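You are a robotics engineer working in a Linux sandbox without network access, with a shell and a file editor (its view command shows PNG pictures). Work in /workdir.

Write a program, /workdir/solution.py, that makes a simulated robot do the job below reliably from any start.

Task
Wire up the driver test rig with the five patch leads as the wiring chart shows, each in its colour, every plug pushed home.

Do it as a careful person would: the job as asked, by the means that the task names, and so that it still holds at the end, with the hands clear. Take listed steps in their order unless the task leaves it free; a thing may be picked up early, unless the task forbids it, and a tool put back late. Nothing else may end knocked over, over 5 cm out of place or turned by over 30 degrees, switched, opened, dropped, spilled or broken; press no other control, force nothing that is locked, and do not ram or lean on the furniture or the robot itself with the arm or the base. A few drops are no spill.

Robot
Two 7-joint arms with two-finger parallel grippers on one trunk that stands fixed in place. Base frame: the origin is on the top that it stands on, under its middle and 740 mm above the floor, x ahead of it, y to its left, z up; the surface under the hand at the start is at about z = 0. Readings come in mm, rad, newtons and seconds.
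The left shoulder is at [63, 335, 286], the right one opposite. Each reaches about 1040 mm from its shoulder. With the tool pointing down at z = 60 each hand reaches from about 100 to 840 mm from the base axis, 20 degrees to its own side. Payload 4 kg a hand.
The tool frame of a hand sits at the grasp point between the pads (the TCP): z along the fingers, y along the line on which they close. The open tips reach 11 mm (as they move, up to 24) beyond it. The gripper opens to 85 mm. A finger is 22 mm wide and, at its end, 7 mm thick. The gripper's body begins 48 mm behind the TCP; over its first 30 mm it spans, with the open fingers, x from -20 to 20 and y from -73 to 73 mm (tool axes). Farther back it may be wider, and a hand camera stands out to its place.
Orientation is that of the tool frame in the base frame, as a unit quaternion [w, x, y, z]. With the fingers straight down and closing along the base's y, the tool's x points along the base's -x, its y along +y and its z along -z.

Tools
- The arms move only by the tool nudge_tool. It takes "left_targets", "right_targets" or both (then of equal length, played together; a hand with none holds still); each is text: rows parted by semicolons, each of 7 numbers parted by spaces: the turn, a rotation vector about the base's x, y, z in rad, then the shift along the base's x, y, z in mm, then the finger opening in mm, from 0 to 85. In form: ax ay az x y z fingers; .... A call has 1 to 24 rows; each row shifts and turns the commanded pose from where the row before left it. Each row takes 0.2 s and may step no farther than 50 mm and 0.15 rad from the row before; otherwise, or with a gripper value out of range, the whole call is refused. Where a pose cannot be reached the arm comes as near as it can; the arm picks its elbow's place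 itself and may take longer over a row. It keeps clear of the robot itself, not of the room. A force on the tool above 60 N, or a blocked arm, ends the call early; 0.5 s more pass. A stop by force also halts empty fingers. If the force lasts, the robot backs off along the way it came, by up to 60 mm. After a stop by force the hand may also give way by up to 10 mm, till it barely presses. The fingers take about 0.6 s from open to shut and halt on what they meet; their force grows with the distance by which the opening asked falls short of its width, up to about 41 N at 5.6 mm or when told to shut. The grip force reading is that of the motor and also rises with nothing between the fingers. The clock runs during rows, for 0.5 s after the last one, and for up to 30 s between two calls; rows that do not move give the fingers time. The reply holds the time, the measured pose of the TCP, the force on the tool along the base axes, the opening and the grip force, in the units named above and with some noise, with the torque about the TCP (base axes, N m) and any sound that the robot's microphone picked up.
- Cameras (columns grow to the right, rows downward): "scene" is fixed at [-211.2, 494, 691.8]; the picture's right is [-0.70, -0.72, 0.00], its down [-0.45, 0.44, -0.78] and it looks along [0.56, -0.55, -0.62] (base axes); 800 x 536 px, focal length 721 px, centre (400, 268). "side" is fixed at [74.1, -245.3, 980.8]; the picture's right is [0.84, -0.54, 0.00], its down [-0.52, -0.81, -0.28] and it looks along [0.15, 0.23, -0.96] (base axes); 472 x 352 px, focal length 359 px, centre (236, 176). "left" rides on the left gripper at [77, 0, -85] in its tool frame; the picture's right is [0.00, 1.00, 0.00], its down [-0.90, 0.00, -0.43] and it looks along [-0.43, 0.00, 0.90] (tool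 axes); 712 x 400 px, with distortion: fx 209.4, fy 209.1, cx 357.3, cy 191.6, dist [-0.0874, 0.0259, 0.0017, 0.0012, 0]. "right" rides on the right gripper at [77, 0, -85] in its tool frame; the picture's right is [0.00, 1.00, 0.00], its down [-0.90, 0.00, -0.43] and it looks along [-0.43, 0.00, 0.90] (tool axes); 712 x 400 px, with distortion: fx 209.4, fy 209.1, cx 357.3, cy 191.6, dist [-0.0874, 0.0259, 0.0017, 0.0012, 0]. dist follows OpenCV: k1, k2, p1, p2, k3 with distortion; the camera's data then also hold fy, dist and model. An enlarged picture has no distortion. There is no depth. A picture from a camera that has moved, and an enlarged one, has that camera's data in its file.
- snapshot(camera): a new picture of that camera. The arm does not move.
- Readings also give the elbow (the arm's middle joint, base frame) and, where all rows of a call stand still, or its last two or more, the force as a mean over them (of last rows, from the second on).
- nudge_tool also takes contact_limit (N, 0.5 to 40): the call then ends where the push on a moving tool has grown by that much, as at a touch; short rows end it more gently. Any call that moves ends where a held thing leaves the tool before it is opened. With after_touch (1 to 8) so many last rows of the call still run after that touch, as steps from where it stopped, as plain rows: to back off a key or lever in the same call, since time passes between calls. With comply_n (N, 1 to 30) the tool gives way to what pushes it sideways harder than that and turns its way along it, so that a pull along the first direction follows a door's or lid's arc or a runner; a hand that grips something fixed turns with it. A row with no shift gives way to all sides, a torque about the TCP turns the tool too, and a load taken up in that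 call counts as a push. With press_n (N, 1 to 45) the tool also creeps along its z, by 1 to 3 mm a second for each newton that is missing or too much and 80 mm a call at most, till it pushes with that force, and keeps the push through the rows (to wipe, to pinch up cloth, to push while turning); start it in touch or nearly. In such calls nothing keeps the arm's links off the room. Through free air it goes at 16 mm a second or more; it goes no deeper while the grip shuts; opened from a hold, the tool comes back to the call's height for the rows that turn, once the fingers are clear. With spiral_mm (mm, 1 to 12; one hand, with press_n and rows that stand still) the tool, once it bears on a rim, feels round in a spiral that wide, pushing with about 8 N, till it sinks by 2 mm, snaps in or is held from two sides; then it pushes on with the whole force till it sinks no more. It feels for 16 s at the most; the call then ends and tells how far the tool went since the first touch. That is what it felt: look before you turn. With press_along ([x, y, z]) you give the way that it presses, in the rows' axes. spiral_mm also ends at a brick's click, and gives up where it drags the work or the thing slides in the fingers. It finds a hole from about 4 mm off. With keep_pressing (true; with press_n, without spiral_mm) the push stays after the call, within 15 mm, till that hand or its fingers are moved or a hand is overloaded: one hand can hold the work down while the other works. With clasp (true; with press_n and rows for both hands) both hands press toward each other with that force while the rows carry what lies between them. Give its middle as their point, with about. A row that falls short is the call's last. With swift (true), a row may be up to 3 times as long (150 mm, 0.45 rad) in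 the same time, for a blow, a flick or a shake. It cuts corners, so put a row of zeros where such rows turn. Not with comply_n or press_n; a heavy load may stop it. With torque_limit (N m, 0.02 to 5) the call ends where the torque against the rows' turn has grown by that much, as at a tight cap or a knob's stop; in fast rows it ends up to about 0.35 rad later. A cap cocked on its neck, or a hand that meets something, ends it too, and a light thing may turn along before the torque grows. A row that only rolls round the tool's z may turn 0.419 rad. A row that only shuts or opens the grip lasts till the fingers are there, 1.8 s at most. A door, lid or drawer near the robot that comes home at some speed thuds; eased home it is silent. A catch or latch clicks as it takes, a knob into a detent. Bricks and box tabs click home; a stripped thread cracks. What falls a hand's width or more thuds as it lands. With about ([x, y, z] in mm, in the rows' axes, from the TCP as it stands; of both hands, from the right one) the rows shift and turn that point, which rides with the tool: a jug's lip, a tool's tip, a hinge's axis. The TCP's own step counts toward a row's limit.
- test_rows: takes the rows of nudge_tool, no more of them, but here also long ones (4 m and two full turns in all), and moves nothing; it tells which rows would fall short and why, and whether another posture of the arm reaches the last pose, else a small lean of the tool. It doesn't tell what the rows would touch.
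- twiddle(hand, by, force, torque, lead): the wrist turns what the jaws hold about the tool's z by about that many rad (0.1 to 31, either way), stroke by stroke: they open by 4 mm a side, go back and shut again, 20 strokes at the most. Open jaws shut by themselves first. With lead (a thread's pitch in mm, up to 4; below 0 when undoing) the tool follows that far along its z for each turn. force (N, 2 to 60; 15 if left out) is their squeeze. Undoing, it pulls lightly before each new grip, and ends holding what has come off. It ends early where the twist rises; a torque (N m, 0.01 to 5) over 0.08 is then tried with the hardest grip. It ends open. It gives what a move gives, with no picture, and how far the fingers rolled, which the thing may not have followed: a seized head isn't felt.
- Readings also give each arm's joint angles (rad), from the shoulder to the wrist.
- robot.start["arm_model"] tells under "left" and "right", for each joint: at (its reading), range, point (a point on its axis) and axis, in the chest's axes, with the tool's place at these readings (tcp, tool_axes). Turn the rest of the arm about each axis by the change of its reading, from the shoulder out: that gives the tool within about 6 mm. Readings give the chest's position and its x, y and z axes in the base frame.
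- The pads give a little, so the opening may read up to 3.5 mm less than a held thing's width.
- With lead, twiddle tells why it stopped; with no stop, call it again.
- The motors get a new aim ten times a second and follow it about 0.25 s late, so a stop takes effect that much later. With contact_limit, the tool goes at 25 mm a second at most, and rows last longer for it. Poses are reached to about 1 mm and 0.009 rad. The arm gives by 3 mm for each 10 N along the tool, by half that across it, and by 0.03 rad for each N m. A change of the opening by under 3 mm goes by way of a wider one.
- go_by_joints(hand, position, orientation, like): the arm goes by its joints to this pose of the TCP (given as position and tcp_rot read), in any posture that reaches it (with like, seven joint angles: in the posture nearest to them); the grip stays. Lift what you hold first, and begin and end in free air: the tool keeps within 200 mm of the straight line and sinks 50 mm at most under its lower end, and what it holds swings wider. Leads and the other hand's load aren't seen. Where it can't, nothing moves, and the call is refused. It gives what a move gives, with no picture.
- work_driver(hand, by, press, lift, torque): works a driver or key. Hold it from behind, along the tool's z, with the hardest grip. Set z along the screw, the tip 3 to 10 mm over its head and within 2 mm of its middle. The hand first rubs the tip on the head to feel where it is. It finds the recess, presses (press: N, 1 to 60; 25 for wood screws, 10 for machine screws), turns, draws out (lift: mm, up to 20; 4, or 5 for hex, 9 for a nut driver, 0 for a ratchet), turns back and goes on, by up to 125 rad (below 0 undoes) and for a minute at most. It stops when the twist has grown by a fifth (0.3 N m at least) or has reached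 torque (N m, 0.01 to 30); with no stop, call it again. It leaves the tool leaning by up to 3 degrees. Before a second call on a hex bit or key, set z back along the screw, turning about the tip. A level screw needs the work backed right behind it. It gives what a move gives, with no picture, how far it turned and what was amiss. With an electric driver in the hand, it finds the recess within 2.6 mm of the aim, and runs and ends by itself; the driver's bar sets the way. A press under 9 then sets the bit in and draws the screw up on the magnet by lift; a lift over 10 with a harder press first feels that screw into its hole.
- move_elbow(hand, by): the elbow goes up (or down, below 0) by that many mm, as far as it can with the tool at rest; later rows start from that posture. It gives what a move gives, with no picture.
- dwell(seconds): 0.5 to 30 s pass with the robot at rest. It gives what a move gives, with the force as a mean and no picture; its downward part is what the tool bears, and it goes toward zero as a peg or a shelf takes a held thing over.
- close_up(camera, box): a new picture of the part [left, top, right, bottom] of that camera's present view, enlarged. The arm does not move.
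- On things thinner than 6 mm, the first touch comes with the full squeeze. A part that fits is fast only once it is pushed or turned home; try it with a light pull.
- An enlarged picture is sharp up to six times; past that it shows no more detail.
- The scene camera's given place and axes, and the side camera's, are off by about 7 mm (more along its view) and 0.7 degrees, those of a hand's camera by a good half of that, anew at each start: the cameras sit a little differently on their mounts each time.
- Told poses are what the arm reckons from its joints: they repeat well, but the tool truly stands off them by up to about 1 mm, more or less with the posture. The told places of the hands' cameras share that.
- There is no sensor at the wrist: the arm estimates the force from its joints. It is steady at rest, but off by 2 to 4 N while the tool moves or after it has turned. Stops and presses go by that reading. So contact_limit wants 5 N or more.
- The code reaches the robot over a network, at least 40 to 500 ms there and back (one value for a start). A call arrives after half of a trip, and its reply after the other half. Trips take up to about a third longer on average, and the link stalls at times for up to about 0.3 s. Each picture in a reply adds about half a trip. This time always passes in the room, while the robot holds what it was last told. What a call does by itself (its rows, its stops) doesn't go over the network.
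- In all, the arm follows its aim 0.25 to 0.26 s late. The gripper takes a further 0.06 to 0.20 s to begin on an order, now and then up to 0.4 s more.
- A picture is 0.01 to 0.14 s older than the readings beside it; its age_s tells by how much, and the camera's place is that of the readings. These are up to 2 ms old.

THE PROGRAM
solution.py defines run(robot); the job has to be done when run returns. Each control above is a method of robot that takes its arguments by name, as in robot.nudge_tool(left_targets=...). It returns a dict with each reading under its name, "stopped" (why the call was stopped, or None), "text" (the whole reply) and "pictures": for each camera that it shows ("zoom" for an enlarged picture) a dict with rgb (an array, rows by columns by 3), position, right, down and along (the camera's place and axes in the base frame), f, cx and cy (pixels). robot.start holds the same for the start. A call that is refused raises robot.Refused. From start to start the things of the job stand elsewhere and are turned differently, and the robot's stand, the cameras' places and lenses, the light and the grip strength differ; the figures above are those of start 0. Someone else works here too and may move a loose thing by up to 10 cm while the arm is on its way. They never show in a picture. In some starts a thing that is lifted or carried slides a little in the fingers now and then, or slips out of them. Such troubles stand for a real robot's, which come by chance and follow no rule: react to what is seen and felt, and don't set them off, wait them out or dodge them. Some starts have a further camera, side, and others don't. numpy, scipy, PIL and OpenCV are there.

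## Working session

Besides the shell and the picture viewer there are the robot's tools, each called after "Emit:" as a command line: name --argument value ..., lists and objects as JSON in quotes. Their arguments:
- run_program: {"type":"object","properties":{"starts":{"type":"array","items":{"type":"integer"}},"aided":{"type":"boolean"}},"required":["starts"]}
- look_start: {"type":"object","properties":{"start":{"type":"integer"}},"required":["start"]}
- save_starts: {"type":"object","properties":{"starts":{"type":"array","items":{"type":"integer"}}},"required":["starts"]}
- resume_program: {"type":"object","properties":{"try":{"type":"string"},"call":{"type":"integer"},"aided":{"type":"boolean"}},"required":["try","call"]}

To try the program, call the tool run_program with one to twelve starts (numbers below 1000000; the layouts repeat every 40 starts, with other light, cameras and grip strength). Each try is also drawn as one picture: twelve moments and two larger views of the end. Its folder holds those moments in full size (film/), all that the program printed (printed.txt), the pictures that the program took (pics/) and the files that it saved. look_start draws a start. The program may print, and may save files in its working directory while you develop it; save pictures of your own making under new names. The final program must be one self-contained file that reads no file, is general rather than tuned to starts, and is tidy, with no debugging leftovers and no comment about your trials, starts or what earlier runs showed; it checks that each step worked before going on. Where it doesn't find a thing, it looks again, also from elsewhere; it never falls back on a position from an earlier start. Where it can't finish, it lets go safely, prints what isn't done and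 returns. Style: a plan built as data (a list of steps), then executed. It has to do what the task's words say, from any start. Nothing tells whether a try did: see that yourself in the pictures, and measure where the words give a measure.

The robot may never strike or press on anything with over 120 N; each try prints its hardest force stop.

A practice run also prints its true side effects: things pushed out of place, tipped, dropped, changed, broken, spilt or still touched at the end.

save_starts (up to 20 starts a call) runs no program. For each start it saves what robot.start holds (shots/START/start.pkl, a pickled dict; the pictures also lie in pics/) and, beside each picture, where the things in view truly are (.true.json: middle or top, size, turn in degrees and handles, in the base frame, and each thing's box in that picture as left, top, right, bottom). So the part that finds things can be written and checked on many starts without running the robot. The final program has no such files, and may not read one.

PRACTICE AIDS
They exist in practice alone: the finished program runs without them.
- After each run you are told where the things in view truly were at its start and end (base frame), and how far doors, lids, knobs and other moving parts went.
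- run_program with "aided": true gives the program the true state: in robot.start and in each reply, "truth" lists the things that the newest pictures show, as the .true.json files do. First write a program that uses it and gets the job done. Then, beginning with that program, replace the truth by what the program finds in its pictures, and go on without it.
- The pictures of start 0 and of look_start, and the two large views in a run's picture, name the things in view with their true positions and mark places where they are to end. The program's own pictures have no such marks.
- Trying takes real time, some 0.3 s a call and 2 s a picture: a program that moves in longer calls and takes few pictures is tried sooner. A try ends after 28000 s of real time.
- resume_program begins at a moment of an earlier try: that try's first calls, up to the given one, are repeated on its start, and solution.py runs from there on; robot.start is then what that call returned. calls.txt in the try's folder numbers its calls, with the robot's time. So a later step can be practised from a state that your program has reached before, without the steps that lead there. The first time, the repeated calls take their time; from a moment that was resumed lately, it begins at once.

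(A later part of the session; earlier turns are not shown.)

View /workdir/tmp/b.png

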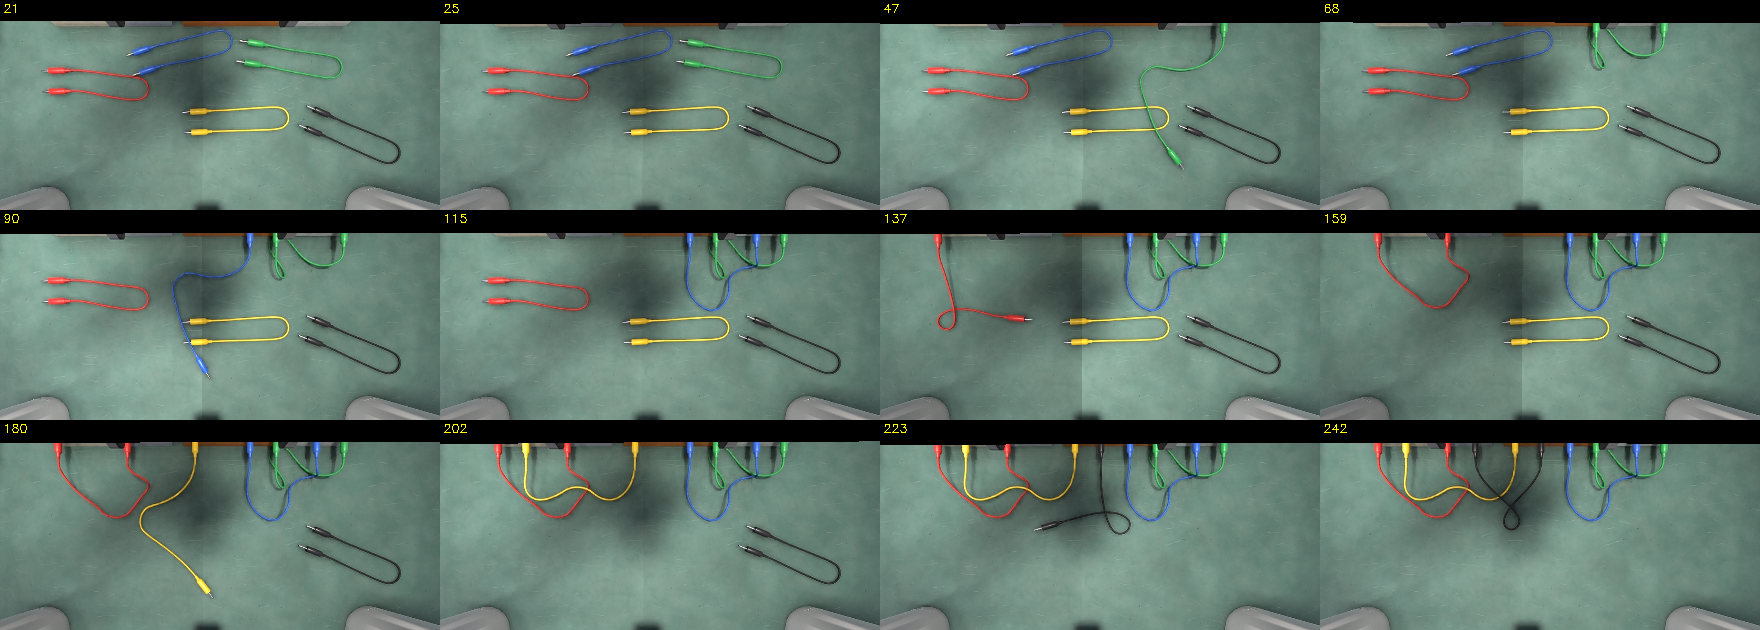

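View /workdir/tmp/a.png

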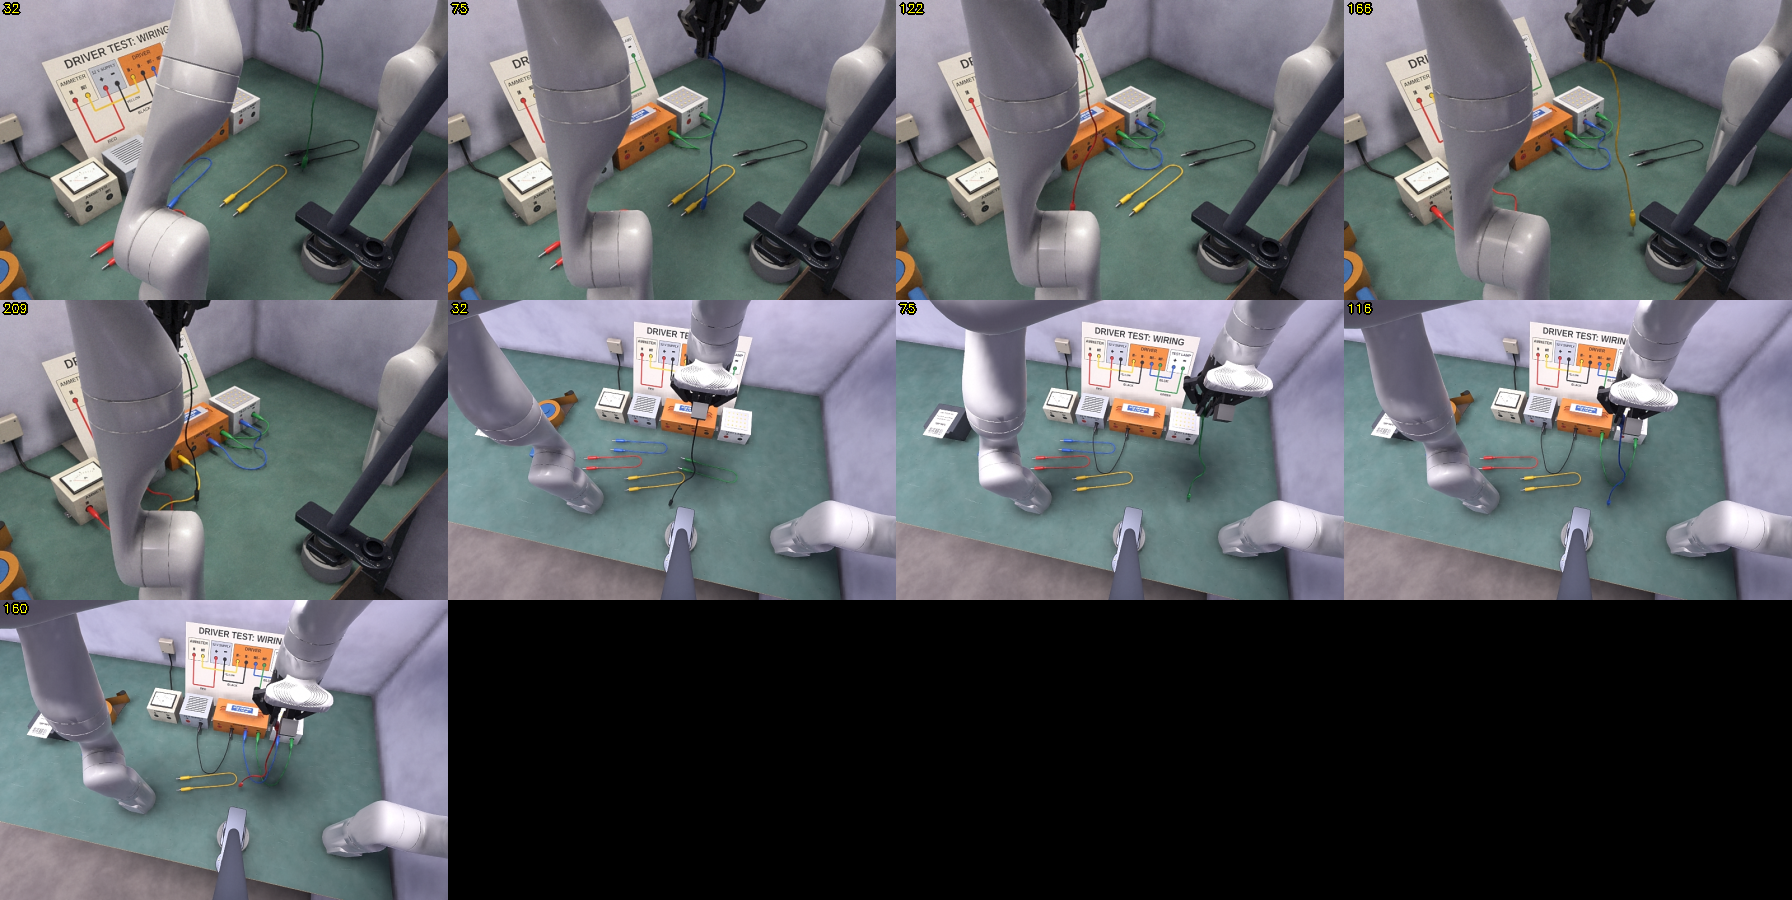

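```bash
cd /workdir && wc -l src/*.py && cat src/a_head.py src/b_geom.py
```

```text
   16 src/a_head.py
  107 src/b_geom.py
  183 src/c_rig.py
  155 src/d_bench.py
  130 src/f_arms.py
  422 src/g_job.py
   50 src/z_dbg.py
 1063 total
"""Wire up the driver test rig: five patch leads, ten plugs, as the wiring chart shows.

Units are mm and degrees, in the base frame. The left arm does the work; the right one is raised
out of its way. A pose is (x, y, z, yaw, tilt, roll): the fingers point down, a held plug's pin
points along the heading yaw, and the fingertips lean forward by tilt and to the left by roll.
Yaw is not wrapped, so it also tells which way round the wrist has turned.
"""
import itertools
import math
from dataclasses import dataclass

import cv2
import numpy as np
from scipy import ndimage, optimize
from scipy.spatial.transform import Rotation


# ---------------------------------------------------------------- geometry and pictures

UP = np.array([0.0, 0.0, 1.0])
FINGERS_DOWN = np.diag([-1.0, 1.0, -1.0])


def heading(yaw):
    return np.stack([np.cos(np.radians(yaw)), np.sin(np.radians(yaw)), np.zeros(np.shape(yaw))], -1)


def bearing(vector):
    return np.degrees(np.arctan2(vector[..., 1], vector[..., 0]))


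def wrap(angle):
    return (angle + 180.0) % 360.0 - 180.0


def distance(one, other):
    """How far apart places lie on the bench."""
    return np.linalg.norm(np.asarray(one)[..., :2] - np.asarray(other)[..., :2], axis=-1)


def pose_at(place, z, yaw, tilt=0.0, roll=0.0):
    place = np.asarray(place, float)
    return np.stack(np.broadcast_arrays(place[..., 0], place[..., 1], z, yaw, tilt, roll), -1)


def attitude(pose):
    """The tool's axes in a pose, as the columns of a matrix."""
    angles = np.asarray(pose)[..., [3, 5, 4]] * [1, 1, -1]
    matrices = Rotation.from_euler("ZXY", angles.reshape(-1, 3), degrees=True).as_matrix()
    return matrices.reshape(angles.shape + (3,)) @ FINGERS_DOWN


def shifted(pose, shift):
    return pose + np.concatenate([shift, np.zeros_like(shift)], -1)


def from_quaternion(q):
    return Rotation.from_quat([q[1], q[2], q[3], q[0]]).as_matrix()


def lookup(image, uv):
    """The image's values at these (column, row) places; NaN outside it."""
    uv = np.asarray(uv, np.float32)
    flat = uv.reshape(-1, 2)
    count = len(flat)
    padded = np.resize(flat, (-(-count // 1024), 1024, 2))
    found = cv2.remap(image, padded, None, cv2.INTER_LINEAR, borderValue=(np.nan,) * 4)
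    return found.reshape(-1, *image.shape[2:])[:count].reshape(uv.shape[:-1] + image.shape[2:])


def plane_grid(origin, across, down, columns, rows):
    """Points of a plane, laid out like the pixels of a picture."""
    return (np.asarray(origin, float) + np.arange(columns)[None, :, None] * np.asarray(across)
            + np.arange(rows)[:, None, None] * np.asarray(down))


class Mount:
    """Where a hand's camera sits in the tool frame: as told, and as corrected from pictures."""

    def __init__(self, start, hand):
        picture, tool = start["pictures"][hand], from_quaternion(start[hand + "_tcp_rot"])
        self.place = tool.T @ (np.array(picture["position"]) - start[hand + "_position"])
        self.axes = tool.T @ np.array([picture["right"], picture["down"], picture["along"]]).T
        self.shift, self.turn = np.zeros(3), np.zeros(3)


class View:
    """An enlarged picture of a hand's camera, with the tool's pose when it was taken."""

    def __init__(self, picture, mount):
        self.mount = mount
        self.rgb = picture["rgb"].astype(np.float32)
        self.log = np.log(self.rgb + 6.0)
        self.f, self.centre = picture["f"], np.array([picture["cx"], picture["cy"]])
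        self.tool = np.array([picture["right"], picture["down"], picture["along"]]).T @ mount.axes.T
        self.tcp = np.array(picture["position"]) - self.tool @ mount.place

    def camera(self):
        """The camera's place and axes in the tool frame."""
        return self.mount.place + self.mount.shift, self.mount.axes @ Rotation.from_rotvec(self.mount.turn).as_matrix()

    def project_tool(self, points):
        place, axes = self.camera()
        local = (points - place) @ axes
        return self.centre + self.f * local[..., :2] / np.maximum(local[..., 2:], 1e-3)

    def project(self, points):
        return self.project_tool((points - self.tcp) @ self.tool)

    def eye(self):
        return self.tcp + self.tool @ self.camera()[0]

    def rays(self, uv):
        flat = (np.asarray(uv, float) - self.centre) / self.f
        return np.concatenate([flat, np.ones_like(flat[..., :1])], -1) @ (self.tool @ self.camera()[1]).T

    def on_plane(self, uv, point, normal):
        rays, eye = self.rays(uv), self.eye()
        return eye + rays * (np.dot(point - eye, normal) / (rays @ normal))[..., None]

    def sample(self, points):
        return lookup(self.log, self.project(points))
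```

```bash
cd /workdir && cat src/g_job.py
```

```text
# ---------------------------------------------------------------- where the hand can go and how it can grip

HOVER = 110.0            # how far back along its axis the hand stands to look at what it will pick up
CARRY_HEIGHT = 95.0
HANG_HEIGHT = 400.0      # a lead held by one plug then hangs clear of the bench
BOX_HEIGHT = 100.0
STANDOFF = 14.0          # between pin and face when a plug is lowered before its socket
TETHER = 260.0           # how far a plug is laid from the other end of its lead at the most
CABLE_RADIUS = 1.75
UPRIGHT = 3.0            # this little tilt keeps the knuckles off the boxes
GRIP_OFFSET = -9.0
LEANS = np.array(list(itertools.product((UPRIGHT, 12, 22, 30, 36, -10, -20, -30), (0, -8, 8, -15, 15))))


@dataclass
class Grasp:
    """A way to grip a plug or a stretch of cable. Only a firm one will do for plugging in."""
    thing: Plug
    pose: np.ndarray
    firm: bool
    cost: float
    on_cable: bool = False


def grip_pose(place, yaw, tilt=UPRIGHT, roll=0.0, opening=20.0, height=BARREL_RADIUS):
    """The pose with the fingers round a round thing that lies at this place, their tips just off the bench."""
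    pose = pose_at(place, height, yaw, tilt, roll)
    axis, (tilt, roll) = attitude(pose)[..., 2], np.abs(np.sin(np.radians(np.moveaxis(pose[..., 4:], -1, 0))))
    tips = 1.0 + 11 * tilt + (opening / 2 + 7) * roll
    return shifted(pose, -axis * (TIP_REACH + (height - tips) / axis[..., 2])[..., None])


def drawn_back(pose, by=HOVER):
    return shifted(pose, -by * attitude(pose)[..., 2])


class Room:
    """Which poses the left arm can take between the boxes, the wall and the robot's own posts."""

    def __init__(self, arm, rig):
        self.arm, self.rig = arm, rig
        before, along = np.meshgrid(np.arange(100.0, 281, 20), np.arange(-340.0, 341, 20))
        self.spots = rig.point(before.ravel(), along.ravel())[:, :2]

    def allows(self, pose):
        wrist, turn = self.arm.wrist(pose), self.arm.wrist_turn(pose)
        stretch, plane = np.linalg.norm(wrist, axis=-1), heading(bearing(wrist) + 90)
        balls, radii = pose[..., None, :3] + HAND[:, :3] @ np.swapaxes(attitude(pose), -1, -2), HAND[:, 3]
        before, along = self.rig.local(balls)
        low = balls[..., 2] - radii
        clear = (((before > radii + 3) | (low > BOX_HEIGHT)) & (along > radii - 570) & ((along < 380 - radii) | (low > 120))
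                 & ((low > 12) | (radii < 10)) & (distance(balls, np.zeros(2)) > radii + 50))
        for post in SHOULDERS.values():
            clear &= distance(balls, post) > radii + 66
        over_shoulder = np.hypot(distance(wrist, np.zeros(2)) - 30, wrist[..., 2] - UPPER_ARM) < FOREARM
        return (clear.all(-1) & (stretch > 258) & (stretch < 700) & (distance(wrist, np.zeros(2)) > 235) & ~over_shoulder
                & (turn > -12) & (turn < 320) & (np.abs(plane @ self.arm.shoulder) > 110))

    def on_bench(self, points):
        before, along = self.rig.local(points)
        posts = [distance(points, post) > 55 for post in SHOULDERS.values()] + [distance(points, np.zeros(2)) > 70]
        return (before > 5) & (along > -580) & (along < 400) & np.all(posts, axis=0)

    def ease(self, places, yaws, spread, turn):
        """How sure it is, from 0 to 1, that a plug laid about there can be gripped upright."""
        hits = []
        for (x, y), error in itertools.product(((1, 0), (-1, 0), (0, 1), (0, -1)), (-turn, 0, turn)):
            yaw = (yaws + error + 70) % 360 - 70
            hits.append(self.allows(grip_pose(places + spread * np.array([x, y]), yaw)) * np.where(yaw > 200, 0.7, 1.0))
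        return np.mean(hits, axis=0)

    def grasps(self, thing, on_cable=False):
        """All the ways to grip this thing: upright or leaning, from either end."""
        for turn in (0, 360, 180, -180):
            backward = turn % 360 != 0
            offsets = (0.0 if backward or on_cable else GRIP_OFFSET) + LEANS[:, :1] / 7
            poses = grip_pose(thing.place + offsets * heading(thing.yaw + turn)[:2], thing.yaw + turn, *LEANS.T,
                              height=CABLE_RADIUS if on_cable else BARREL_RADIUS)
            usable = self.allows(poses) & self.allows(drawn_back(poses))
            if on_cable:
                usable &= (np.abs(poses[:, 4]) < 25) & (poses[:, 5] == 0)
            for pose in poses[usable]:
                firm = not (backward or on_cable) and 0 < pose[4] < 15 and abs(pose[5]) < 10
                yield Grasp(thing, pose, firm, abs(pose[4] - UPRIGHT) / 25 + abs(pose[5]) / 12 + 2.0 * (not firm), on_cable)


def finger_room(top, grasp):
    """The opening and the slide along the thing that leave least in the fingers' way, and how much that is."""
    own = CABLE_RADIUS + 1 if grasp.on_cable else BARREL_RADIUS
    openings = {20: 0.0, 17: 0.3} if grasp.on_cable or grasp.pose[5] else {24: 0.0, 20: 0.15, 17: 0.4, 32: 0.1}
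    tips = drawn_back(grasp.pose, -20)
    choices = []
    for (opening, dislike), slide in itertools.product(openings.items(), (0, -3, 3)):
        def cover(across):
            points = placed(mirrored(patch((slide - 11, slide + 11), across, 1.0)), tips, tips[3])
            return top.at(top.things, points).mean()
        cost = 10 * cover((opening / 2 - 1, opening / 2 + 8.5)) + 10 * cover((own + 2, max(opening / 2, own + 3)))
        choices.append((cost + dislike + abs(slide) / 12, opening, slide))
    return min(choices)


@dataclass
class Hold:
    """A held plug's pin tip in the tool frame, and the tool's tilt at which that plug is level."""
    tip: np.ndarray
    tilt: float


# ---------------------------------------------------------------- the job

class Job:
    def __init__(self, robot):
        self.arm, self.idle_arm = Arm(robot, "left"), Arm(robot, "right")
        self.rig = self.room = self.chart = self.top = None
        self.filled = set()
        self.tried = []

    def sockets_of(self, colour):
        return {index for index, shown in enumerate(self.chart) if shown == colour}

    def gate(self, index):
        """Where the cable leaves a plug that sits in this socket."""
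        return self.rig.point(43, self.rig.along[index])[:2]

    # ------------------------------------------------------------ getting ready

    def raise_idle_arm(self):
        self.idle_arm.jump(pose_at((520, -335), 620, 180, -60))

    def find_rig(self):
        for y, tilt in ((30, 8), (-90, 14), (80, 2)):
            self.arm.jump(pose_at((300, y), 300, 0, tilt))
            self.rig = find_driver([self.arm.look(box) for box in ((0, 0, 400, 226), (312, 0, 712, 226))])
            if self.rig is not None:
                return
        raise Trouble("the driver box was not found")

    def measure_sockets(self):
        """Find where the hand's camera sits, and the sockets as this arm reckons them."""
        arm, rough = self.arm, self.rig
        near, middle = min(120, 90 - rough.origin[1]), min(0, 70 - rough.origin[1])
        for back in (0.0, 20.0, -15.0):
            arm.move(pose_at(rough.point(10 + back, middle), 250, 0, 40), grip=OPEN, settle=2)
            outline = FingerOutline(arm.look((222, 190, 492, 342)), arm.gap)
            if not outline.place_camera():
                continue
            views = []
            for before, along, height, tilt in ((40, middle, 230, 18), (80, near, 135, 22), (80, near - 200, 135, 22)):
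                arm.move(pose_at(rough.point(before + back, along), height, 0, tilt), settle=3)
                reach = 300 if height > 200 else 230
                for ends in ((along - reach, along + 30), (along - 30, along + reach)):
                    corners = [rough.point(0, np.clip(end, -305, 305), z) for end in ends for z in (0, 72)]
                    views.append(arm.look(arm.box_round(corners)))
            self.rig = measure_rig(views, rough, outline)
            note("survey", self.rig and self.rig.origin, arm.mount.shift, np.degrees(arm.mount.turn))  # DBG
            if self.rig is not None:
                self.room = Room(arm, self.rig)
                return
        raise Trouble("the ten sockets were not found")

    def read_wiring(self):
        for before, along, tilt in ((10, -24, 48), (-10, -50, 53), (30, 0, 50)):
            self.arm.move(pose_at(self.rig.point(before, min(along, 70 - self.rig.origin[1])), 250, 0, tilt), settle=1)
            left, top, right, bottom = self.arm.box_round([self.rig.point(-250, end, 185) for end in (-250, 210)])
            self.chart = read_chart(self.arm.look((left, top - 60, right, bottom + 60)))
            if self.chart is not None:
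                return
        raise Trouble("the wiring chart could not be read")

    # ------------------------------------------------------------ looking at the leads

    def overview(self, sideways=0.0):
        arm, rig = self.arm, self.rig
        pose, here = pose_at((275, min(rig.origin[1], 40.0) + sideways), 300, 0, -4), arm.pose
        arm.move(pose_at(here, max(here[2], 170), *here[3:]), pose, settle=1)
        arm.fingers(OPEN)
        joints = arm.reading("joint angles")
        if abs(joints[2]) > 0.6 or joints[1] < 0 or abs(joints[4]) > 1.0:
            note("posture", joints)  # DBG
            arm.jump(pose)
        views = [arm.look(box) for box in ((0, 0, 400, 226), (312, 0, 712, 226))]
        tag("over", 2, rig=rig, filled=self.filled, shift=arm.mount.shift, turn=arm.mount.turn)  # DBG
        self.top = TopView(views, (20, rig.origin[1] - 580), (rig.origin[0], rig.origin[1] + 400), 1.0, self.room.on_bench)

    def loose_plugs(self, top, colour):
        """The plugs of that colour that lie on the bench."""
        seated = [self.rig.socket(index) - 10 * self.rig.inward for index in self.sockets_of(colour) & self.filled]
        plugs = [plug for plug in top.plugs(colour) if all(distance(plug.place, place) > 40 for place in seated)]
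        return plugs[:2 - len(seated)]

    def order_of_leads(self):
        """Leads go first that lie on top, and whose cable will then cover the fewest other plugs."""
        places = {colour: [self.rig.local(plug.place) for plug in self.top.plugs(colour)[:2]] for colour in COLOURS}
        above = {colour: self.top.lying_on(colour) for colour in COLOURS}
        note("above", above)  # DBG
        order = []
        while len(order) < len(COLOURS):
            waiting = [colour for colour in COLOURS if colour not in order]

            def harm(colour):
                low, high = sorted(self.rig.along[list(self.sockets_of(colour))])
                covered = sum(before < 200 and low - 40 < along < high + 40
                              for name in waiting if name != colour for before, along in places[name])
                nearest = min((before for before, _ in places[colour]), default=400)
                return 3 * len(above[colour] & set(waiting)) + covered + nearest / 150
            order.append(min(waiting, key=harm))
        return order

    # ------------------------------------------------------------ choosing

    def choose_grasp(self, colour):
        anchored = bool(self.sockets_of(colour) & self.filled)
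        plugs = self.loose_plugs(self.top, colour)
        options = []
        for plug in plugs:
            if self.setbacks(plug.place) < 3:
                for grasp in sorted(self.room.grasps(plug), key=lambda grasp: grasp.cost)[:6]:
                    cost = grasp.cost + finger_room(self.top, grasp)[0] + 1.2 * self.setbacks(plug.place)
                    options.append((cost + anchored * grasp.firm * abs(grasp.pose[3]) / 250, grasp))
        note("choose", colour, plugs)  # DBG
        if not options:
            raise Trouble(f"no {colour} plug can be gripped")
        return min(options, key=lambda option: option[0])[1]

    def setbacks(self, place):
        return sum(distance(place, earlier) < 15 for earlier in self.tried)

    def landing(self, colour, goal):
        """The best spot for the free end of a lead whose held end goes to the goal, and its cost."""
        spots = self.room.spots
        spots = spots[(np.abs(distance(spots, goal) - 205) < 45) & self.room.allows(self.hang_pose(spots))]
        costs = 4 * (1 - self.room.ease(spots, bearing(spots - goal), 35, 35)) + 12 * self.top.clutter(spots, 45, colour)
        return min(zip(costs, spots), key=lambda option: option[0], default=(9.0, goal))

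    def hang_pose(self, spot):
        return pose_at(spot + 60 * self.rig.inward[:2], HANG_HEIGHT, 0, UPRIGHT)

    def resting_pose(self, colour, grasp):
        """The pose that lays what is gripped on a free spot, where it is easy to take up again."""
        spots, here = self.room.spots, self.arm.pose
        for index in self.sockets_of(colour) & self.filled:
            spots = spots[distance(spots, self.gate(index)) < TETHER]
        options = []
        for turn in range(-150, 151, 30):
            poses = shifted(grip_pose(spots, grasp.pose[3] + turn, grasp.pose[4]), 2 * UP)
            yaw = (grasp.thing.yaw + turn + 70) % 360 - 70
            costs = (6 * (1 - self.room.ease(spots, yaw, 18, 20)) + 12 * self.top.clutter(spots, 35, colour)
                     + distance(spots, here) / 400 + abs(turn) / 300 + abs(yaw - 45) / 300)
            options += zip(costs[self.room.allows(poses)], poses[self.room.allows(poses)])
        if not options:
            raise Trouble(f"there is no room to lay the {colour} lead down")
        return min(options, key=lambda option: option[0])[1]

    def aim_pose(self, hold, index, standoff, rise=0.0):
        """The pose with the held plug on a socket's axis and its tip that far before the face."""
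        poses = pose_at(np.zeros(2), 0, self.rig.yaw, hold.tilt, np.array([0, -7, 7, -14, 14, -21, 21, -28]))
        poses = shifted(poses, self.rig.socket(index) + rise * UP - attitude(poses) @ hold.tip)
        usable = self.room.allows(shifted(poses, 10 * self.rig.inward)) & self.room.allows(shifted(poses, -STANDOFF * self.rig.inward))
        return shifted(poses[usable.argmax()], -standoff * self.rig.inward)

    # ------------------------------------------------------------ handling

    def pick_up(self, grasp):
        """Look at the thing from close by, lower the fingers round it and shut them."""
        arm, thing = self.arm, grasp.thing
        hover = drawn_back(grasp.pose)
        hover = next((pose for pose in [shifted(hover, 25 * heading(hover[3]))] if self.room.allows(pose)), hover)
        arm.move(shifted(hover, 55 * UP), hover, settle=3)
        top = TopView([arm.look((200, 50, 514, 226))], thing.place - 100, thing.place + 100, 0.5, self.room.on_bench)
        tag("hover", grasp=grasp.pose)  # DBG
        near = [plug for plug in top.plugs(thing.colour) if distance(plug.place, thing.place) < 15 and abs(wrap(plug.yaw - thing.yaw)) < 20]
        if not near:
            raise Trouble("the plug is not where it was seen")
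        plug = min(near, key=lambda plug: distance(plug.place, thing.place))
        grasp = min(self.room.grasps(plug), key=lambda new: np.abs(new.pose - grasp.pose)[3:].sum(), default=None)
        if grasp is None or abs(grasp.pose[3] - hover[3]) > 30:
            raise Trouble("the plug lies out of reach")
        cost, opening, slide = finger_room(top, grasp)
        pose = shifted(grasp.pose, slide * heading(grasp.pose[3]))
        arm.move(drawn_back(pose, 80), drawn_back(pose, 23), grip=opening, step=35, settle=3)
        if arm.slide(pose[:3] - arm.place, step=5, contact_limit=8):
            note("descent stopped", arm.place - pose[:3])  # DBG
            if arm.place[2] > pose[2] + 4:
                raise Trouble("the fingers landed on something")
            arm.slide(0.5 * UP)
        arm.fingers(0.0)
        note("grasp", plug, pose, opening, "cost", cost, "gap", arm.gap, arm.pose - pose)  # DBG
        if not 9.3 < arm.gap < 13.0:
            raise Trouble("the fingers did not close on the plug alone")
        tip = (np.append(plug.place, BARREL_RADIUS) + PIN_TIP * heading(plug.yaw) - arm.place) @ arm.tool
        return grasp, Hold(tip * [1, 0, 1], arm.pose[4])

    def lifted(self):
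        """Two poses that take the hand off the bench and away from the boxes."""
        here = self.arm.pose
        out = -max(0.0, 90 - self.rig.local(here)[0]) * self.rig.inward
        return shifted(drawn_back(here, 35), 0.3 * out), shifted(drawn_back(here, 35), out + 35 * UP)

    def lower_to(self, goal):
        self.arm.move(pose_at(goal, CARRY_HEIGHT, *goal[3:]), goal, step=28, settle=3)

    def let_go(self):
        self.arm.fingers(min(max(24.0, self.arm.gap + 6), OPEN))
        here = self.arm.pose
        out = -max(0.0, 45 - self.rig.local(here)[0]) * self.rig.inward
        self.arm.move(shifted(drawn_back(here, 20), 0.2 * out), shifted(drawn_back(here, 90), out))

    def plug_into(self, index, hold):
        """Feel the pin into the socket and push until the plug snaps home."""
        arm, inward = self.arm, self.rig.inward

        def depth():
            return (arm.place + arm.tool @ hold.tip - self.rig.socket(index)) @ inward

        def push():
            return -arm.reading("force") @ inward
        def photo(name):  # DBG
            pts = [arm.place + arm.tool @ hold.tip - 68 * inward, self.rig.socket(index) + 14 * UP]  # DBG
            arm.look(arm.box_round(pts)); tag(name, 1, hold=hold, index=index, rig=self.rig, shift=arm.mount.shift, turn=arm.mount.turn)  # DBG
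        self.lower_to(self.aim_pose(hold, index, STANDOFF))
        photo("aim")  # DBG
        for rise in (0, 3, -3, 6, -6):
            near = self.aim_pose(hold, index, 5.0, rise)
            arm.move(near, step=8, settle=3)
            arm.slide(near[:3] - arm.place, settle=1)
            arm.slide(14 * inward, step=3, contact_limit=7)
            note("enter", index, "rise", rise, "roll", near[5], "depth", depth(), arm.reading("force"))  # DBG
            if depth() > 4.5:
                break
            photo("miss")  # DBG
            arm.slide(-(depth() + 5) * inward)
        else:
            raise Trouble("the pin missed the socket")
        earlier = arm.heard.count("snap")
        for force in (14, 20, 27):
            arm.slide((max(16 - depth(), 0) + (force - push()) / STIFFNESS) * inward, step=3, settle=2, contact_limit=force + 8)
            note("push", force, "depth", depth(), arm.reading("force"), arm.state.get("heard"), bool(arm.state["stopped"]))  # DBG
            if arm.heard.count("snap") > earlier:
                self.filled.add(index)
                break
        for _ in range(3):
            if abs(push()) > 2.5:
                arm.slide(-push() / STIFFNESS * inward, step=4, settle=2)
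        note("eased", depth(), arm.reading("force"))  # DBG
        if index not in self.filled:
            arm.slide(-(depth() + 10) * inward, step=4)
            raise Trouble("the plug did not snap home")
        self.let_go()

    def put_down(self, colour, grasp):
        goal = self.resting_pose(colour, grasp)
        note("put down", goal)  # DBG
        if self.arm.place[2] < CARRY_HEIGHT - 10:
            self.arm.move(*self.lifted(), step=28)
        self.lower_to(goal)
        self.let_go()

    def move_one_plug(self, colour):
        """Take up a plug of this colour and bring it into a socket, or else to a better place."""
        free = self.sockets_of(colour) - self.filled
        grasp = self.choose_grasp(colour)
        self.tried.append(grasp.thing.place)
        try:
            grasp, hold = self.pick_up(grasp)
        except Trouble:
            self.let_go()
            raise
        try:
            index, way = min(free), self.lifted()
            if len(free) == 2:
                goals = {index: self.gate(index) for index in free} if grasp.firm else {index: self.resting_pose(colour, grasp)[:2]}
                index = min(goals, key=lambda index: self.landing(colour, goals[index])[0])
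                cost, spot = self.landing(colour, goals[index])
                note("landing", index, spot, bearing(spot - goals[index]), "cost", cost)  # DBG
                way += (self.hang_pose(spot),)
            self.arm.move(*way, step=28, settle=3 * (len(free) == 2))
            if len(free) == 2:  # DBG
                self.arm.robot.snapshot(camera="scene"); tag("hang"); self.arm.look((156, 0, 556, 226)); tag("hanghand")  # DBG
            if grasp.firm:
                self.plug_into(index, hold)
            else:
                self.put_down(colour, grasp)
        except Trouble as trouble:
            note("holding", trouble)  # DBG
            if self.arm.grip == 0 and self.arm.gap > 5 and index not in self.filled:
                self.put_down(colour, grasp)
            else:
                self.let_go()
            raise

    def wire(self, colour):
        self.tried = []
        for attempt in range(9):
            if self.sockets_of(colour) <= self.filled:
                return
            try:
                self.overview()
                self.move_one_plug(colour)
            except Trouble as trouble:
                note("TROUBLE", trouble)  # DBG
                if "can be gripped" in str(trouble): return  # DBG


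def run(robot):
    robot = Recorder(robot)  # DBG
    job = Job(robot)
    try:
        job.raise_idle_arm()
        job.find_rig()
        job.measure_sockets()
        job.read_wiring()
        job.overview()
        order = job.order_of_leads()
        note("order", order)  # DBG
        for colour in order:
            job.wire(colour)
        job.overview()
        print(len(job.filled), job.arm.heard.split())
    finally:
        robot.save()  # DBG
```

```bash
cd /workdir && cat src/d_bench.py src/f_arms.py src/z_dbg.py
```

```text
# ---------------------------------------------------------------- the leads on the bench

# Each colour's log(red / green) and log(blue / green), less those of the bench mat.
COLOURS = {"red": (1.33, 0.03), "yellow": (0.35, -0.98), "blue": (-0.25, 0.67), "green": (-0.64, -0.46),
           "black": (0.21, 0.13)}
# A plug along its axis, from its middle: the barrel's two ends, the pin's tip, the end of the cable sleeve.
BARREL_FRONT, BARREL_REAR, PIN_TIP, SLEEVE_END = 13.5, -17.5, 29.5, -29.5
BARREL_RADIUS, PIN_RADIUS = 6.0, 2.0


def chroma(log):
    return np.stack([log[..., 0] - log[..., 1], log[..., 2] - log[..., 1]], -1)


def ramp(value, low, high):
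    return np.clip((value - low) / (high - low), 0.0, 1.0)


def tint(shade, colour):
    """How much, from 0 to 1, these chromas are of that colour."""
    aim = np.array(COLOURS[colour], np.float32)
    size = float(np.linalg.norm(aim))
    along, across = shade @ (aim / size), np.abs(shade @ (np.array([-aim[1], aim[0]]) / size))
    if colour == "black":
        return ramp(along, 0.04, 0.16) * ramp(along + across, 0.7, 0.5) * ramp(across, 0.25, 0.15)
    return ramp(along / size, 0.25, 0.7) * ramp(across / np.maximum(along, 0.05), 0.6, 0.35)


def patch(along, across, step=1.5):
    """Points that fill a rectangle."""
    sides = [np.linspace(low, high, max(2, round((high - low) / step) + 1)) for low, high in (along, across)]
    return np.array(list(itertools.product(*sides)))


def mirrored(points):
    return np.vstack([points, points * [1, -1]])


def placed(points, places, yaws):
    """Points given along and across a thing, for each of its places and headings."""
    angles = np.radians(yaws)[..., None]
    cos, sin = np.cos(angles), np.sin(angles)
    turned = np.stack([cos * points[:, 0] - sin * points[:, 1], sin * points[:, 0] + cos * points[:, 1]], -1)
    return np.asarray(places)[..., None, :2] + turned


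@dataclass
class Plug:
    colour: str
    place: np.ndarray
    yaw: float
    score: float


class TopView:
    """The bench from above at the height of a lying plug, with a map for each colour and one for bare metal."""

    BARREL = patch((BARREL_REAR + 1, BARREL_FRONT - 1), (-4.7, 4.7), 1.9)
    FLANKS = mirrored(np.vstack([patch((BARREL_REAR, BARREL_FRONT), (7.3, 8.8), 2), patch((-30, -24), (5, 8), 2)]))
    AHEAD = patch((BARREL_FRONT + 2, BARREL_FRONT + 7), (-5, 5))
    SLEEVE = patch((-34, -20), (-1, 1))
    PIN = patch((BARREL_FRONT + 4, PIN_TIP - 1), (-0.8, 0.8))

    def __init__(self, views, low, high, scale, on_bench):
        self.low, self.scale = np.array(low, float), scale
        columns, rows = (int((high[k] - low[k]) / scale) for k in (0, 1))
        self.grid = plane_grid((*low, BARREL_RADIUS), (scale, 0, 0), (0, scale, 0), columns, rows)
        open_bench = on_bench(self.grid)
        self.seen = np.zeros((rows, columns), bool)
        shade, light = np.zeros((rows, columns, 2), np.float32), np.zeros((rows, columns), np.float32)
        slant = np.full((rows, columns), np.inf)
        for view in views:
            log = view.sample(self.grid)
            shown = np.isfinite(log[..., 0])
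            if np.sum(shown & open_bench) < 500:
                continue
            log = np.where(shown[..., None], log - np.median(log[shown & open_bench], 0), 0)
            off_middle = np.abs(view.project(self.grid)[..., 0] - view.rgb.shape[1] / 2)
            use = shown & (off_middle < slant)
            slant[use], shade[use], light[use] = off_middle[use], chroma(log)[use], log.mean(2)[use]
            self.seen |= shown
        self.seen &= open_bench
        coarse = cv2.resize(np.clip(128 + 60 * light, 0, 255).astype(np.uint8), None, fx=scale / 2, fy=scale / 2)
        light -= (cv2.resize(cv2.medianBlur(coarse, 19), (columns, rows)).astype(np.float32) - 128) / 60
        self.maps = {colour: tint(shade, colour) * self.seen for colour in COLOURS}
        neutral = self.maps["black"]
        self.metal = neutral * ramp(light, -0.1, 0.2)
        self.maps["black"] = (0.6 * neutral + 0.4 * (neutral > 0.2) * ramp(light, -0.1, -0.35)) * ramp(light, 0.1, -0.15)
        speck = np.ones((round(1.2 / scale) * 2 + 1,) * 2, np.uint8)
        self.maps["black"] *= 1 - cv2.dilate(self.maps["red"], speck)
        self.maps = {colour: cv2.morphologyEx(layer.astype(np.float32), cv2.MORPH_CLOSE, speck)
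                     for colour, layer in self.maps.items()}
        self.things = np.maximum.reduce(list(self.maps.values()))

    def at(self, layer, points):
        return np.nan_to_num(lookup(layer.astype(np.float32, copy=False), (points[..., :2] - self.low) / self.scale))

    def clutter(self, places, radius, colour):
        """The share of the bench round these places that leads of other colours cover."""
        others = np.maximum.reduce([layer for name, layer in self.maps.items() if name != colour])
        return self.at(cv2.filter2D(others, -1, annulus(0, radius, self.scale)), places)

    def lying_on(self, colour):
        """The colours that break this one's line: those leads lie on top of it."""
        own = (self.maps[colour] > 0.6).astype(np.uint8)
        reach = round(11 / self.scale)
        between = np.zeros(own.shape, bool)
        for angle in range(0, 180, 15):
            end = np.round(reach * (1 + heading(angle)[:2])).astype(int).tolist()
            ray = cv2.line(np.zeros((2 * reach + 1,) * 2, np.uint8), (reach, reach), end, 1)
            between |= (cv2.dilate(own, ray) & cv2.dilate(own, ray[::-1, ::-1].copy())) > 0
        return {name for name, layer in self.maps.items()
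                if name != colour and np.sum(between & (own == 0) & (layer > 0.6)) * self.scale ** 2 > 5}

    def likeness(self, colour, places, yaws):
        def mean(layer, points):
            return self.at(layer, placed(points, places, yaws)).mean(-1)
        own = self.maps[colour]
        return (mean(own, self.BARREL) - 0.6 * mean(own, self.FLANKS) - 0.4 * mean(own, self.AHEAD)
                + 0.25 * mean(own, self.SLEEVE) + 0.25 * mean(self.metal, self.PIN))

    def plugs(self, colour):
        """The plugs of that colour, the clearest first."""
        thick = cv2.filter2D(self.maps[colour], -1, annulus(0, 5, self.scale))
        seeds = (thick > 0.5) & (thick == ndimage.maximum_filter(thick, int(9 / self.scale)))
        order = np.argsort(-thick[seeds])
        found, tried = [], np.zeros((0, 2))
        for seed in self.grid[seeds][order][:, :2]:
            if len(tried) < 60 and np.all(np.linalg.norm(tried - seed, axis=1) > 8):
                tried = np.vstack([tried, seed])
                found.append(self.best_plug(colour, seed))
        kept = []
        for plug in sorted(found, key=lambda plug: -plug.score):
            if plug.score > 0.86 and not any(self.overlap(plug, other) for other in kept):
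                kept.append(plug)
        return kept

    @staticmethod
    def overlap(one, other):
        offset = one.place - other.place
        return abs(offset @ heading(other.yaw)[:2]) < 28 and abs(offset @ heading(other.yaw + 90)[:2]) < 9

    def best_plug(self, colour, seed):
        yaws, slides = (np.ravel(a) for a in np.meshgrid(np.arange(0.0, 360, 10), np.arange(-12.0, 17, 3)))
        places = seed + slides[:, None] * np.c_[np.cos(np.radians(yaws)), np.sin(np.radians(yaws))]
        best = self.likeness(colour, places, yaws).argmax()
        pose = np.array([*places[best], yaws[best]])
        around = np.array(list(itertools.product((0, -1, 1), repeat=3))) * [1, 1, 3]
        for step in (1.5, 1.5, 0.8, 0.8, 0.4, 0.4, 0.2):
            poses = pose + step * around
            scores = self.likeness(colour, poses[:, :2], poses[:, 2])
            pose = poses[scores.argmax()]
        return Plug(colour, pose[:2], wrap(pose[2]), float(scores.max()))



# ---------------------------------------------------------------- the arms

SHOULDERS = {"left": np.array([60.0, 330.0, 286.0]), "right": np.array([60.0, -330.0, 286.0])}
UPPER_ARM, FOREARM = 421.0, 314.0
WRIST_LENGTH = 309.5     # from the wrist's centre to the TCP
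TIP_REACH = 24.3         # from the TCP to the tips of nearly shut fingers
STIFFNESS = 1.6          # N for each mm that the tool gives way across its axis
OPEN = 85.0
# The nearly shut hand with its camera and wrist, as balls (x, y, z, radius) in the tool frame.
HAND = np.array([(x * ahead, y * aside, z, radius) for ahead in (1, -1) for aside in (1, -1) for x, y, z, radius in (
    (9, 17, 20, 2), (14, 33, -27, 6), (8, 46, -45, 6), (12, 56, -62, 8), (0, 10, -110, 38), (0, 0, -200, 48), (0, 0, -300, 50))]
    + [(80, y, -95, 25) for y in (-35, 0, 35)], float)


class Trouble(Exception):
    """A step did not work out."""


class Arm:
    """One arm's moves and pictures, in terms of poses."""

    def __init__(self, robot, hand):
        self.robot, self.hand, self.state = robot, hand, robot.start
        self.shoulder, self.mount = SHOULDERS[hand], Mount(robot.start, hand)
        self.yaw, self.grip, self.heard = 0.0, OPEN, ""

    def reading(self, name):
        return np.array(self.state[f"{self.hand}_{name}"], float)

    @property
    def place(self):
        return self.reading("position")

    @property
    def tool(self):
        return from_quaternion(self.reading("tcp_rot"))

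    @property
    def gap(self):
        return float(self.reading("finger_gap"))

    @property
    def pose(self):
        yaw, roll, dip = Rotation.from_matrix(self.tool @ FINGERS_DOWN).as_euler("ZXY", degrees=True)
        return np.array([*self.place, self.yaw + wrap(yaw - self.yaw), -dip, roll])

    def wrist(self, pose):
        """Where the wrist's centre is, from the shoulder."""
        return pose[..., :3] - WRIST_LENGTH * attitude(pose)[..., 2] - self.shoulder

    def wrist_turn(self, pose):
        """How far the tool is turned from the arm's own plane; 180 is the middle of the joint's range."""
        return pose[..., 3] - bearing(self.wrist(pose))

    def note_reply(self, reply):
        self.state = reply
        self.heard += f"{reply.get('heard', '')} "
        self.yaw = self.pose[3]

    def play(self, rows, **options):
        """Run rows of (turn, shift); tells whether the robot stopped them."""
        lines = [" ".join(f"{value:.4f}" for value in (*turn, *shift, self.grip)) for turn, shift in rows]
        for first in range(0, len(lines), 24):
            self.note_reply(self.robot.nudge_tool(**{self.hand + "_targets": "; ".join(lines[first:first + 24])}, **options))
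            if self.state["stopped"]:
                return True
        return False

    def move(self, *poses, grip=None, step=45.0, settle=0):
        """Go through these poses in free air, keeping the wrist off the arm's own shoulder."""
        path = [self.pose]
        for pose in poses:
            change = pose - path[-1]
            count = math.ceil(max(np.linalg.norm(change[:3]) / step, np.linalg.norm(change[3:]) / 7.0, 1))
            path += list(np.linspace(path[-1], pose, count + 1)[1:])
        path = np.array(path)
        outward = self.wrist(path)[:, :2]
        radius = np.linalg.norm(outward, axis=1, keepdims=True)
        path[:, :2] += outward * np.maximum(0.0, min(275.0, radius[0, 0], radius[-1, 0]) / radius - 1)
        rows = []
        for before, after in zip(path, path[1:]):
            turn = Rotation.from_matrix(attitude(after) @ attitude(before).T).as_rotvec()
            parts = math.ceil(max(np.linalg.norm(turn) / 0.145, np.linalg.norm((after - before)[:3]) / 49.0, 1))
            rows += [(turn / parts, (after - before)[:3] / parts)] * parts
        self.grip = self.grip if grip is None else grip
        if self.play(rows + [(np.zeros(3), np.zeros(3))] * settle):
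            raise Trouble(f"the arm was stopped: {self.state['stopped']}")
        miss = self.pose - path[-1]
        if np.linalg.norm(miss[:3]) > 8 or np.abs(miss[3:]).max() > 4:
            note("short", miss, self.reading("force"), self.reading("joint angles"), path[-1])  # DBG
            raise Trouble("the arm fell short of its pose")

    def slide(self, shift, step=10.0, settle=0, **options):
        """Shift the tool in a straight line from where it was last sent; tells whether it was stopped."""
        count = math.ceil(max(np.linalg.norm(shift) / step, 1))
        return self.play([(np.zeros(3), shift / count)] * count + [(np.zeros(3), np.zeros(3))] * settle, **options)

    def fingers(self, grip):
        self.grip = grip
        self.slide(np.zeros(3), settle=2)

    def jump(self, pose):
        """Go to a pose by the joints, into the plain posture with the elbow up."""
        swing, turn = -math.radians(bearing(self.wrist(pose))), math.radians(180 - self.wrist_turn(pose))
        like = [swing, 0.25, 0.0, 1.6, 0.0, 1.3, float(np.clip(turn, -2.6, 2.6))]
        x, y, z, w = Rotation.from_matrix(attitude(pose)).as_quat().tolist()
        try:
            self.note_reply(self.robot.go_by_joints(hand=self.hand, position=pose[:3].tolist(), orientation=[w, x, y, z], like=like))
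        except self.robot.Refused as refusal:
            raise Trouble(f"the {self.hand} arm has no way to its place: {refusal}") from None
        self.yaw = pose[3]
        if np.linalg.norm(self.place - pose[:3]) > 10:
            raise Trouble(f"the {self.hand} arm did not get to its place")

    def look(self, box):
        reply = self.robot.close_up(camera=self.hand, box=[int(round(edge)) for edge in box])
        self.heard += f"{reply.get('heard', '')} "
        return View(reply["pictures"]["zoom"], self.mount)

    def box_round(self, points, margin=4.0):
        """The part of the hand camera's picture that shows these points."""
        lens = self.robot.start["pictures"][self.hand]
        local = ((np.asarray(points) - self.place) @ self.tool - self.mount.place - self.mount.shift) @ self.mount.axes
        flat = local[:, :2] / local[:, 2:]
        square = np.sum(flat ** 2, axis=1, keepdims=True)
        uv = [lens["cx"], lens["cy"]] + lens["f"] * flat * (1 + lens["dist"][0] * square + lens["dist"][1] * square ** 2)
        size = np.array(lens["rgb"].shape[1::-1])
        return [*np.clip(uv.min(0) - margin, 0, size - 20), *np.clip(uv.max(0) + margin, 20, size)]


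import pickle, copy, time
np.set_printoptions(precision=1, suppress=True, linewidth=250, legacy="1.25")
LOG = []
REC = []


class Recorder:
    def __init__(self, robot):
        self.r, self.start, self.Refused, self.last, self.n = robot, robot.start, robot.Refused, robot.start, 0
        REC.append(self)

    def __getattr__(self, name):
        def call(**k):
            r = getattr(self.r, name)(**k)
            self.n += 1
            if "left_position" in r:
                self.last = r
            LOG.append([name, "", k, r, self.last, {"call": self.n}])
            return r
        return call

    def save(self):
        for e in LOG:
            for p in (e[3].get("pictures") or {}).values():
                if p["rgb"].ndim == 3:
                    p["rgb"] = cv2.imencode(".png", p["rgb"])[1]
        pickle.dump({"start": self.start, "log": LOG}, open("log.pkl", "wb"))


def tag(name, count=1, **info):
    for e in LOG[-count:]:
        e[1] = name
        e[5].update({k: (dict(vars(v)) if hasattr(v, "__dataclass_fields__") else v) for k, v in copy.deepcopy(info).items()})


def short(x):
    if hasattr(x, "__dataclass_fields__"):
        return "(" + " ".join(short(v) for v in vars(x).values()) + ")"
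    if isinstance(x, (list, tuple)):
        return "[" + " ".join(short(v) for v in x) + "]"
    if isinstance(x, (float, np.floating)):
        return "%.2f" % x if abs(x) < 10 else "%.1f" % x
    return " ".join(str(x).split())


def note(*a):
    with open("notes.txt", "a") as f:
        f.write("%d t%.0f " % (REC[0].n, REC[0].last["time"]) + " ".join(short(x) for x in a) + "\n")
```

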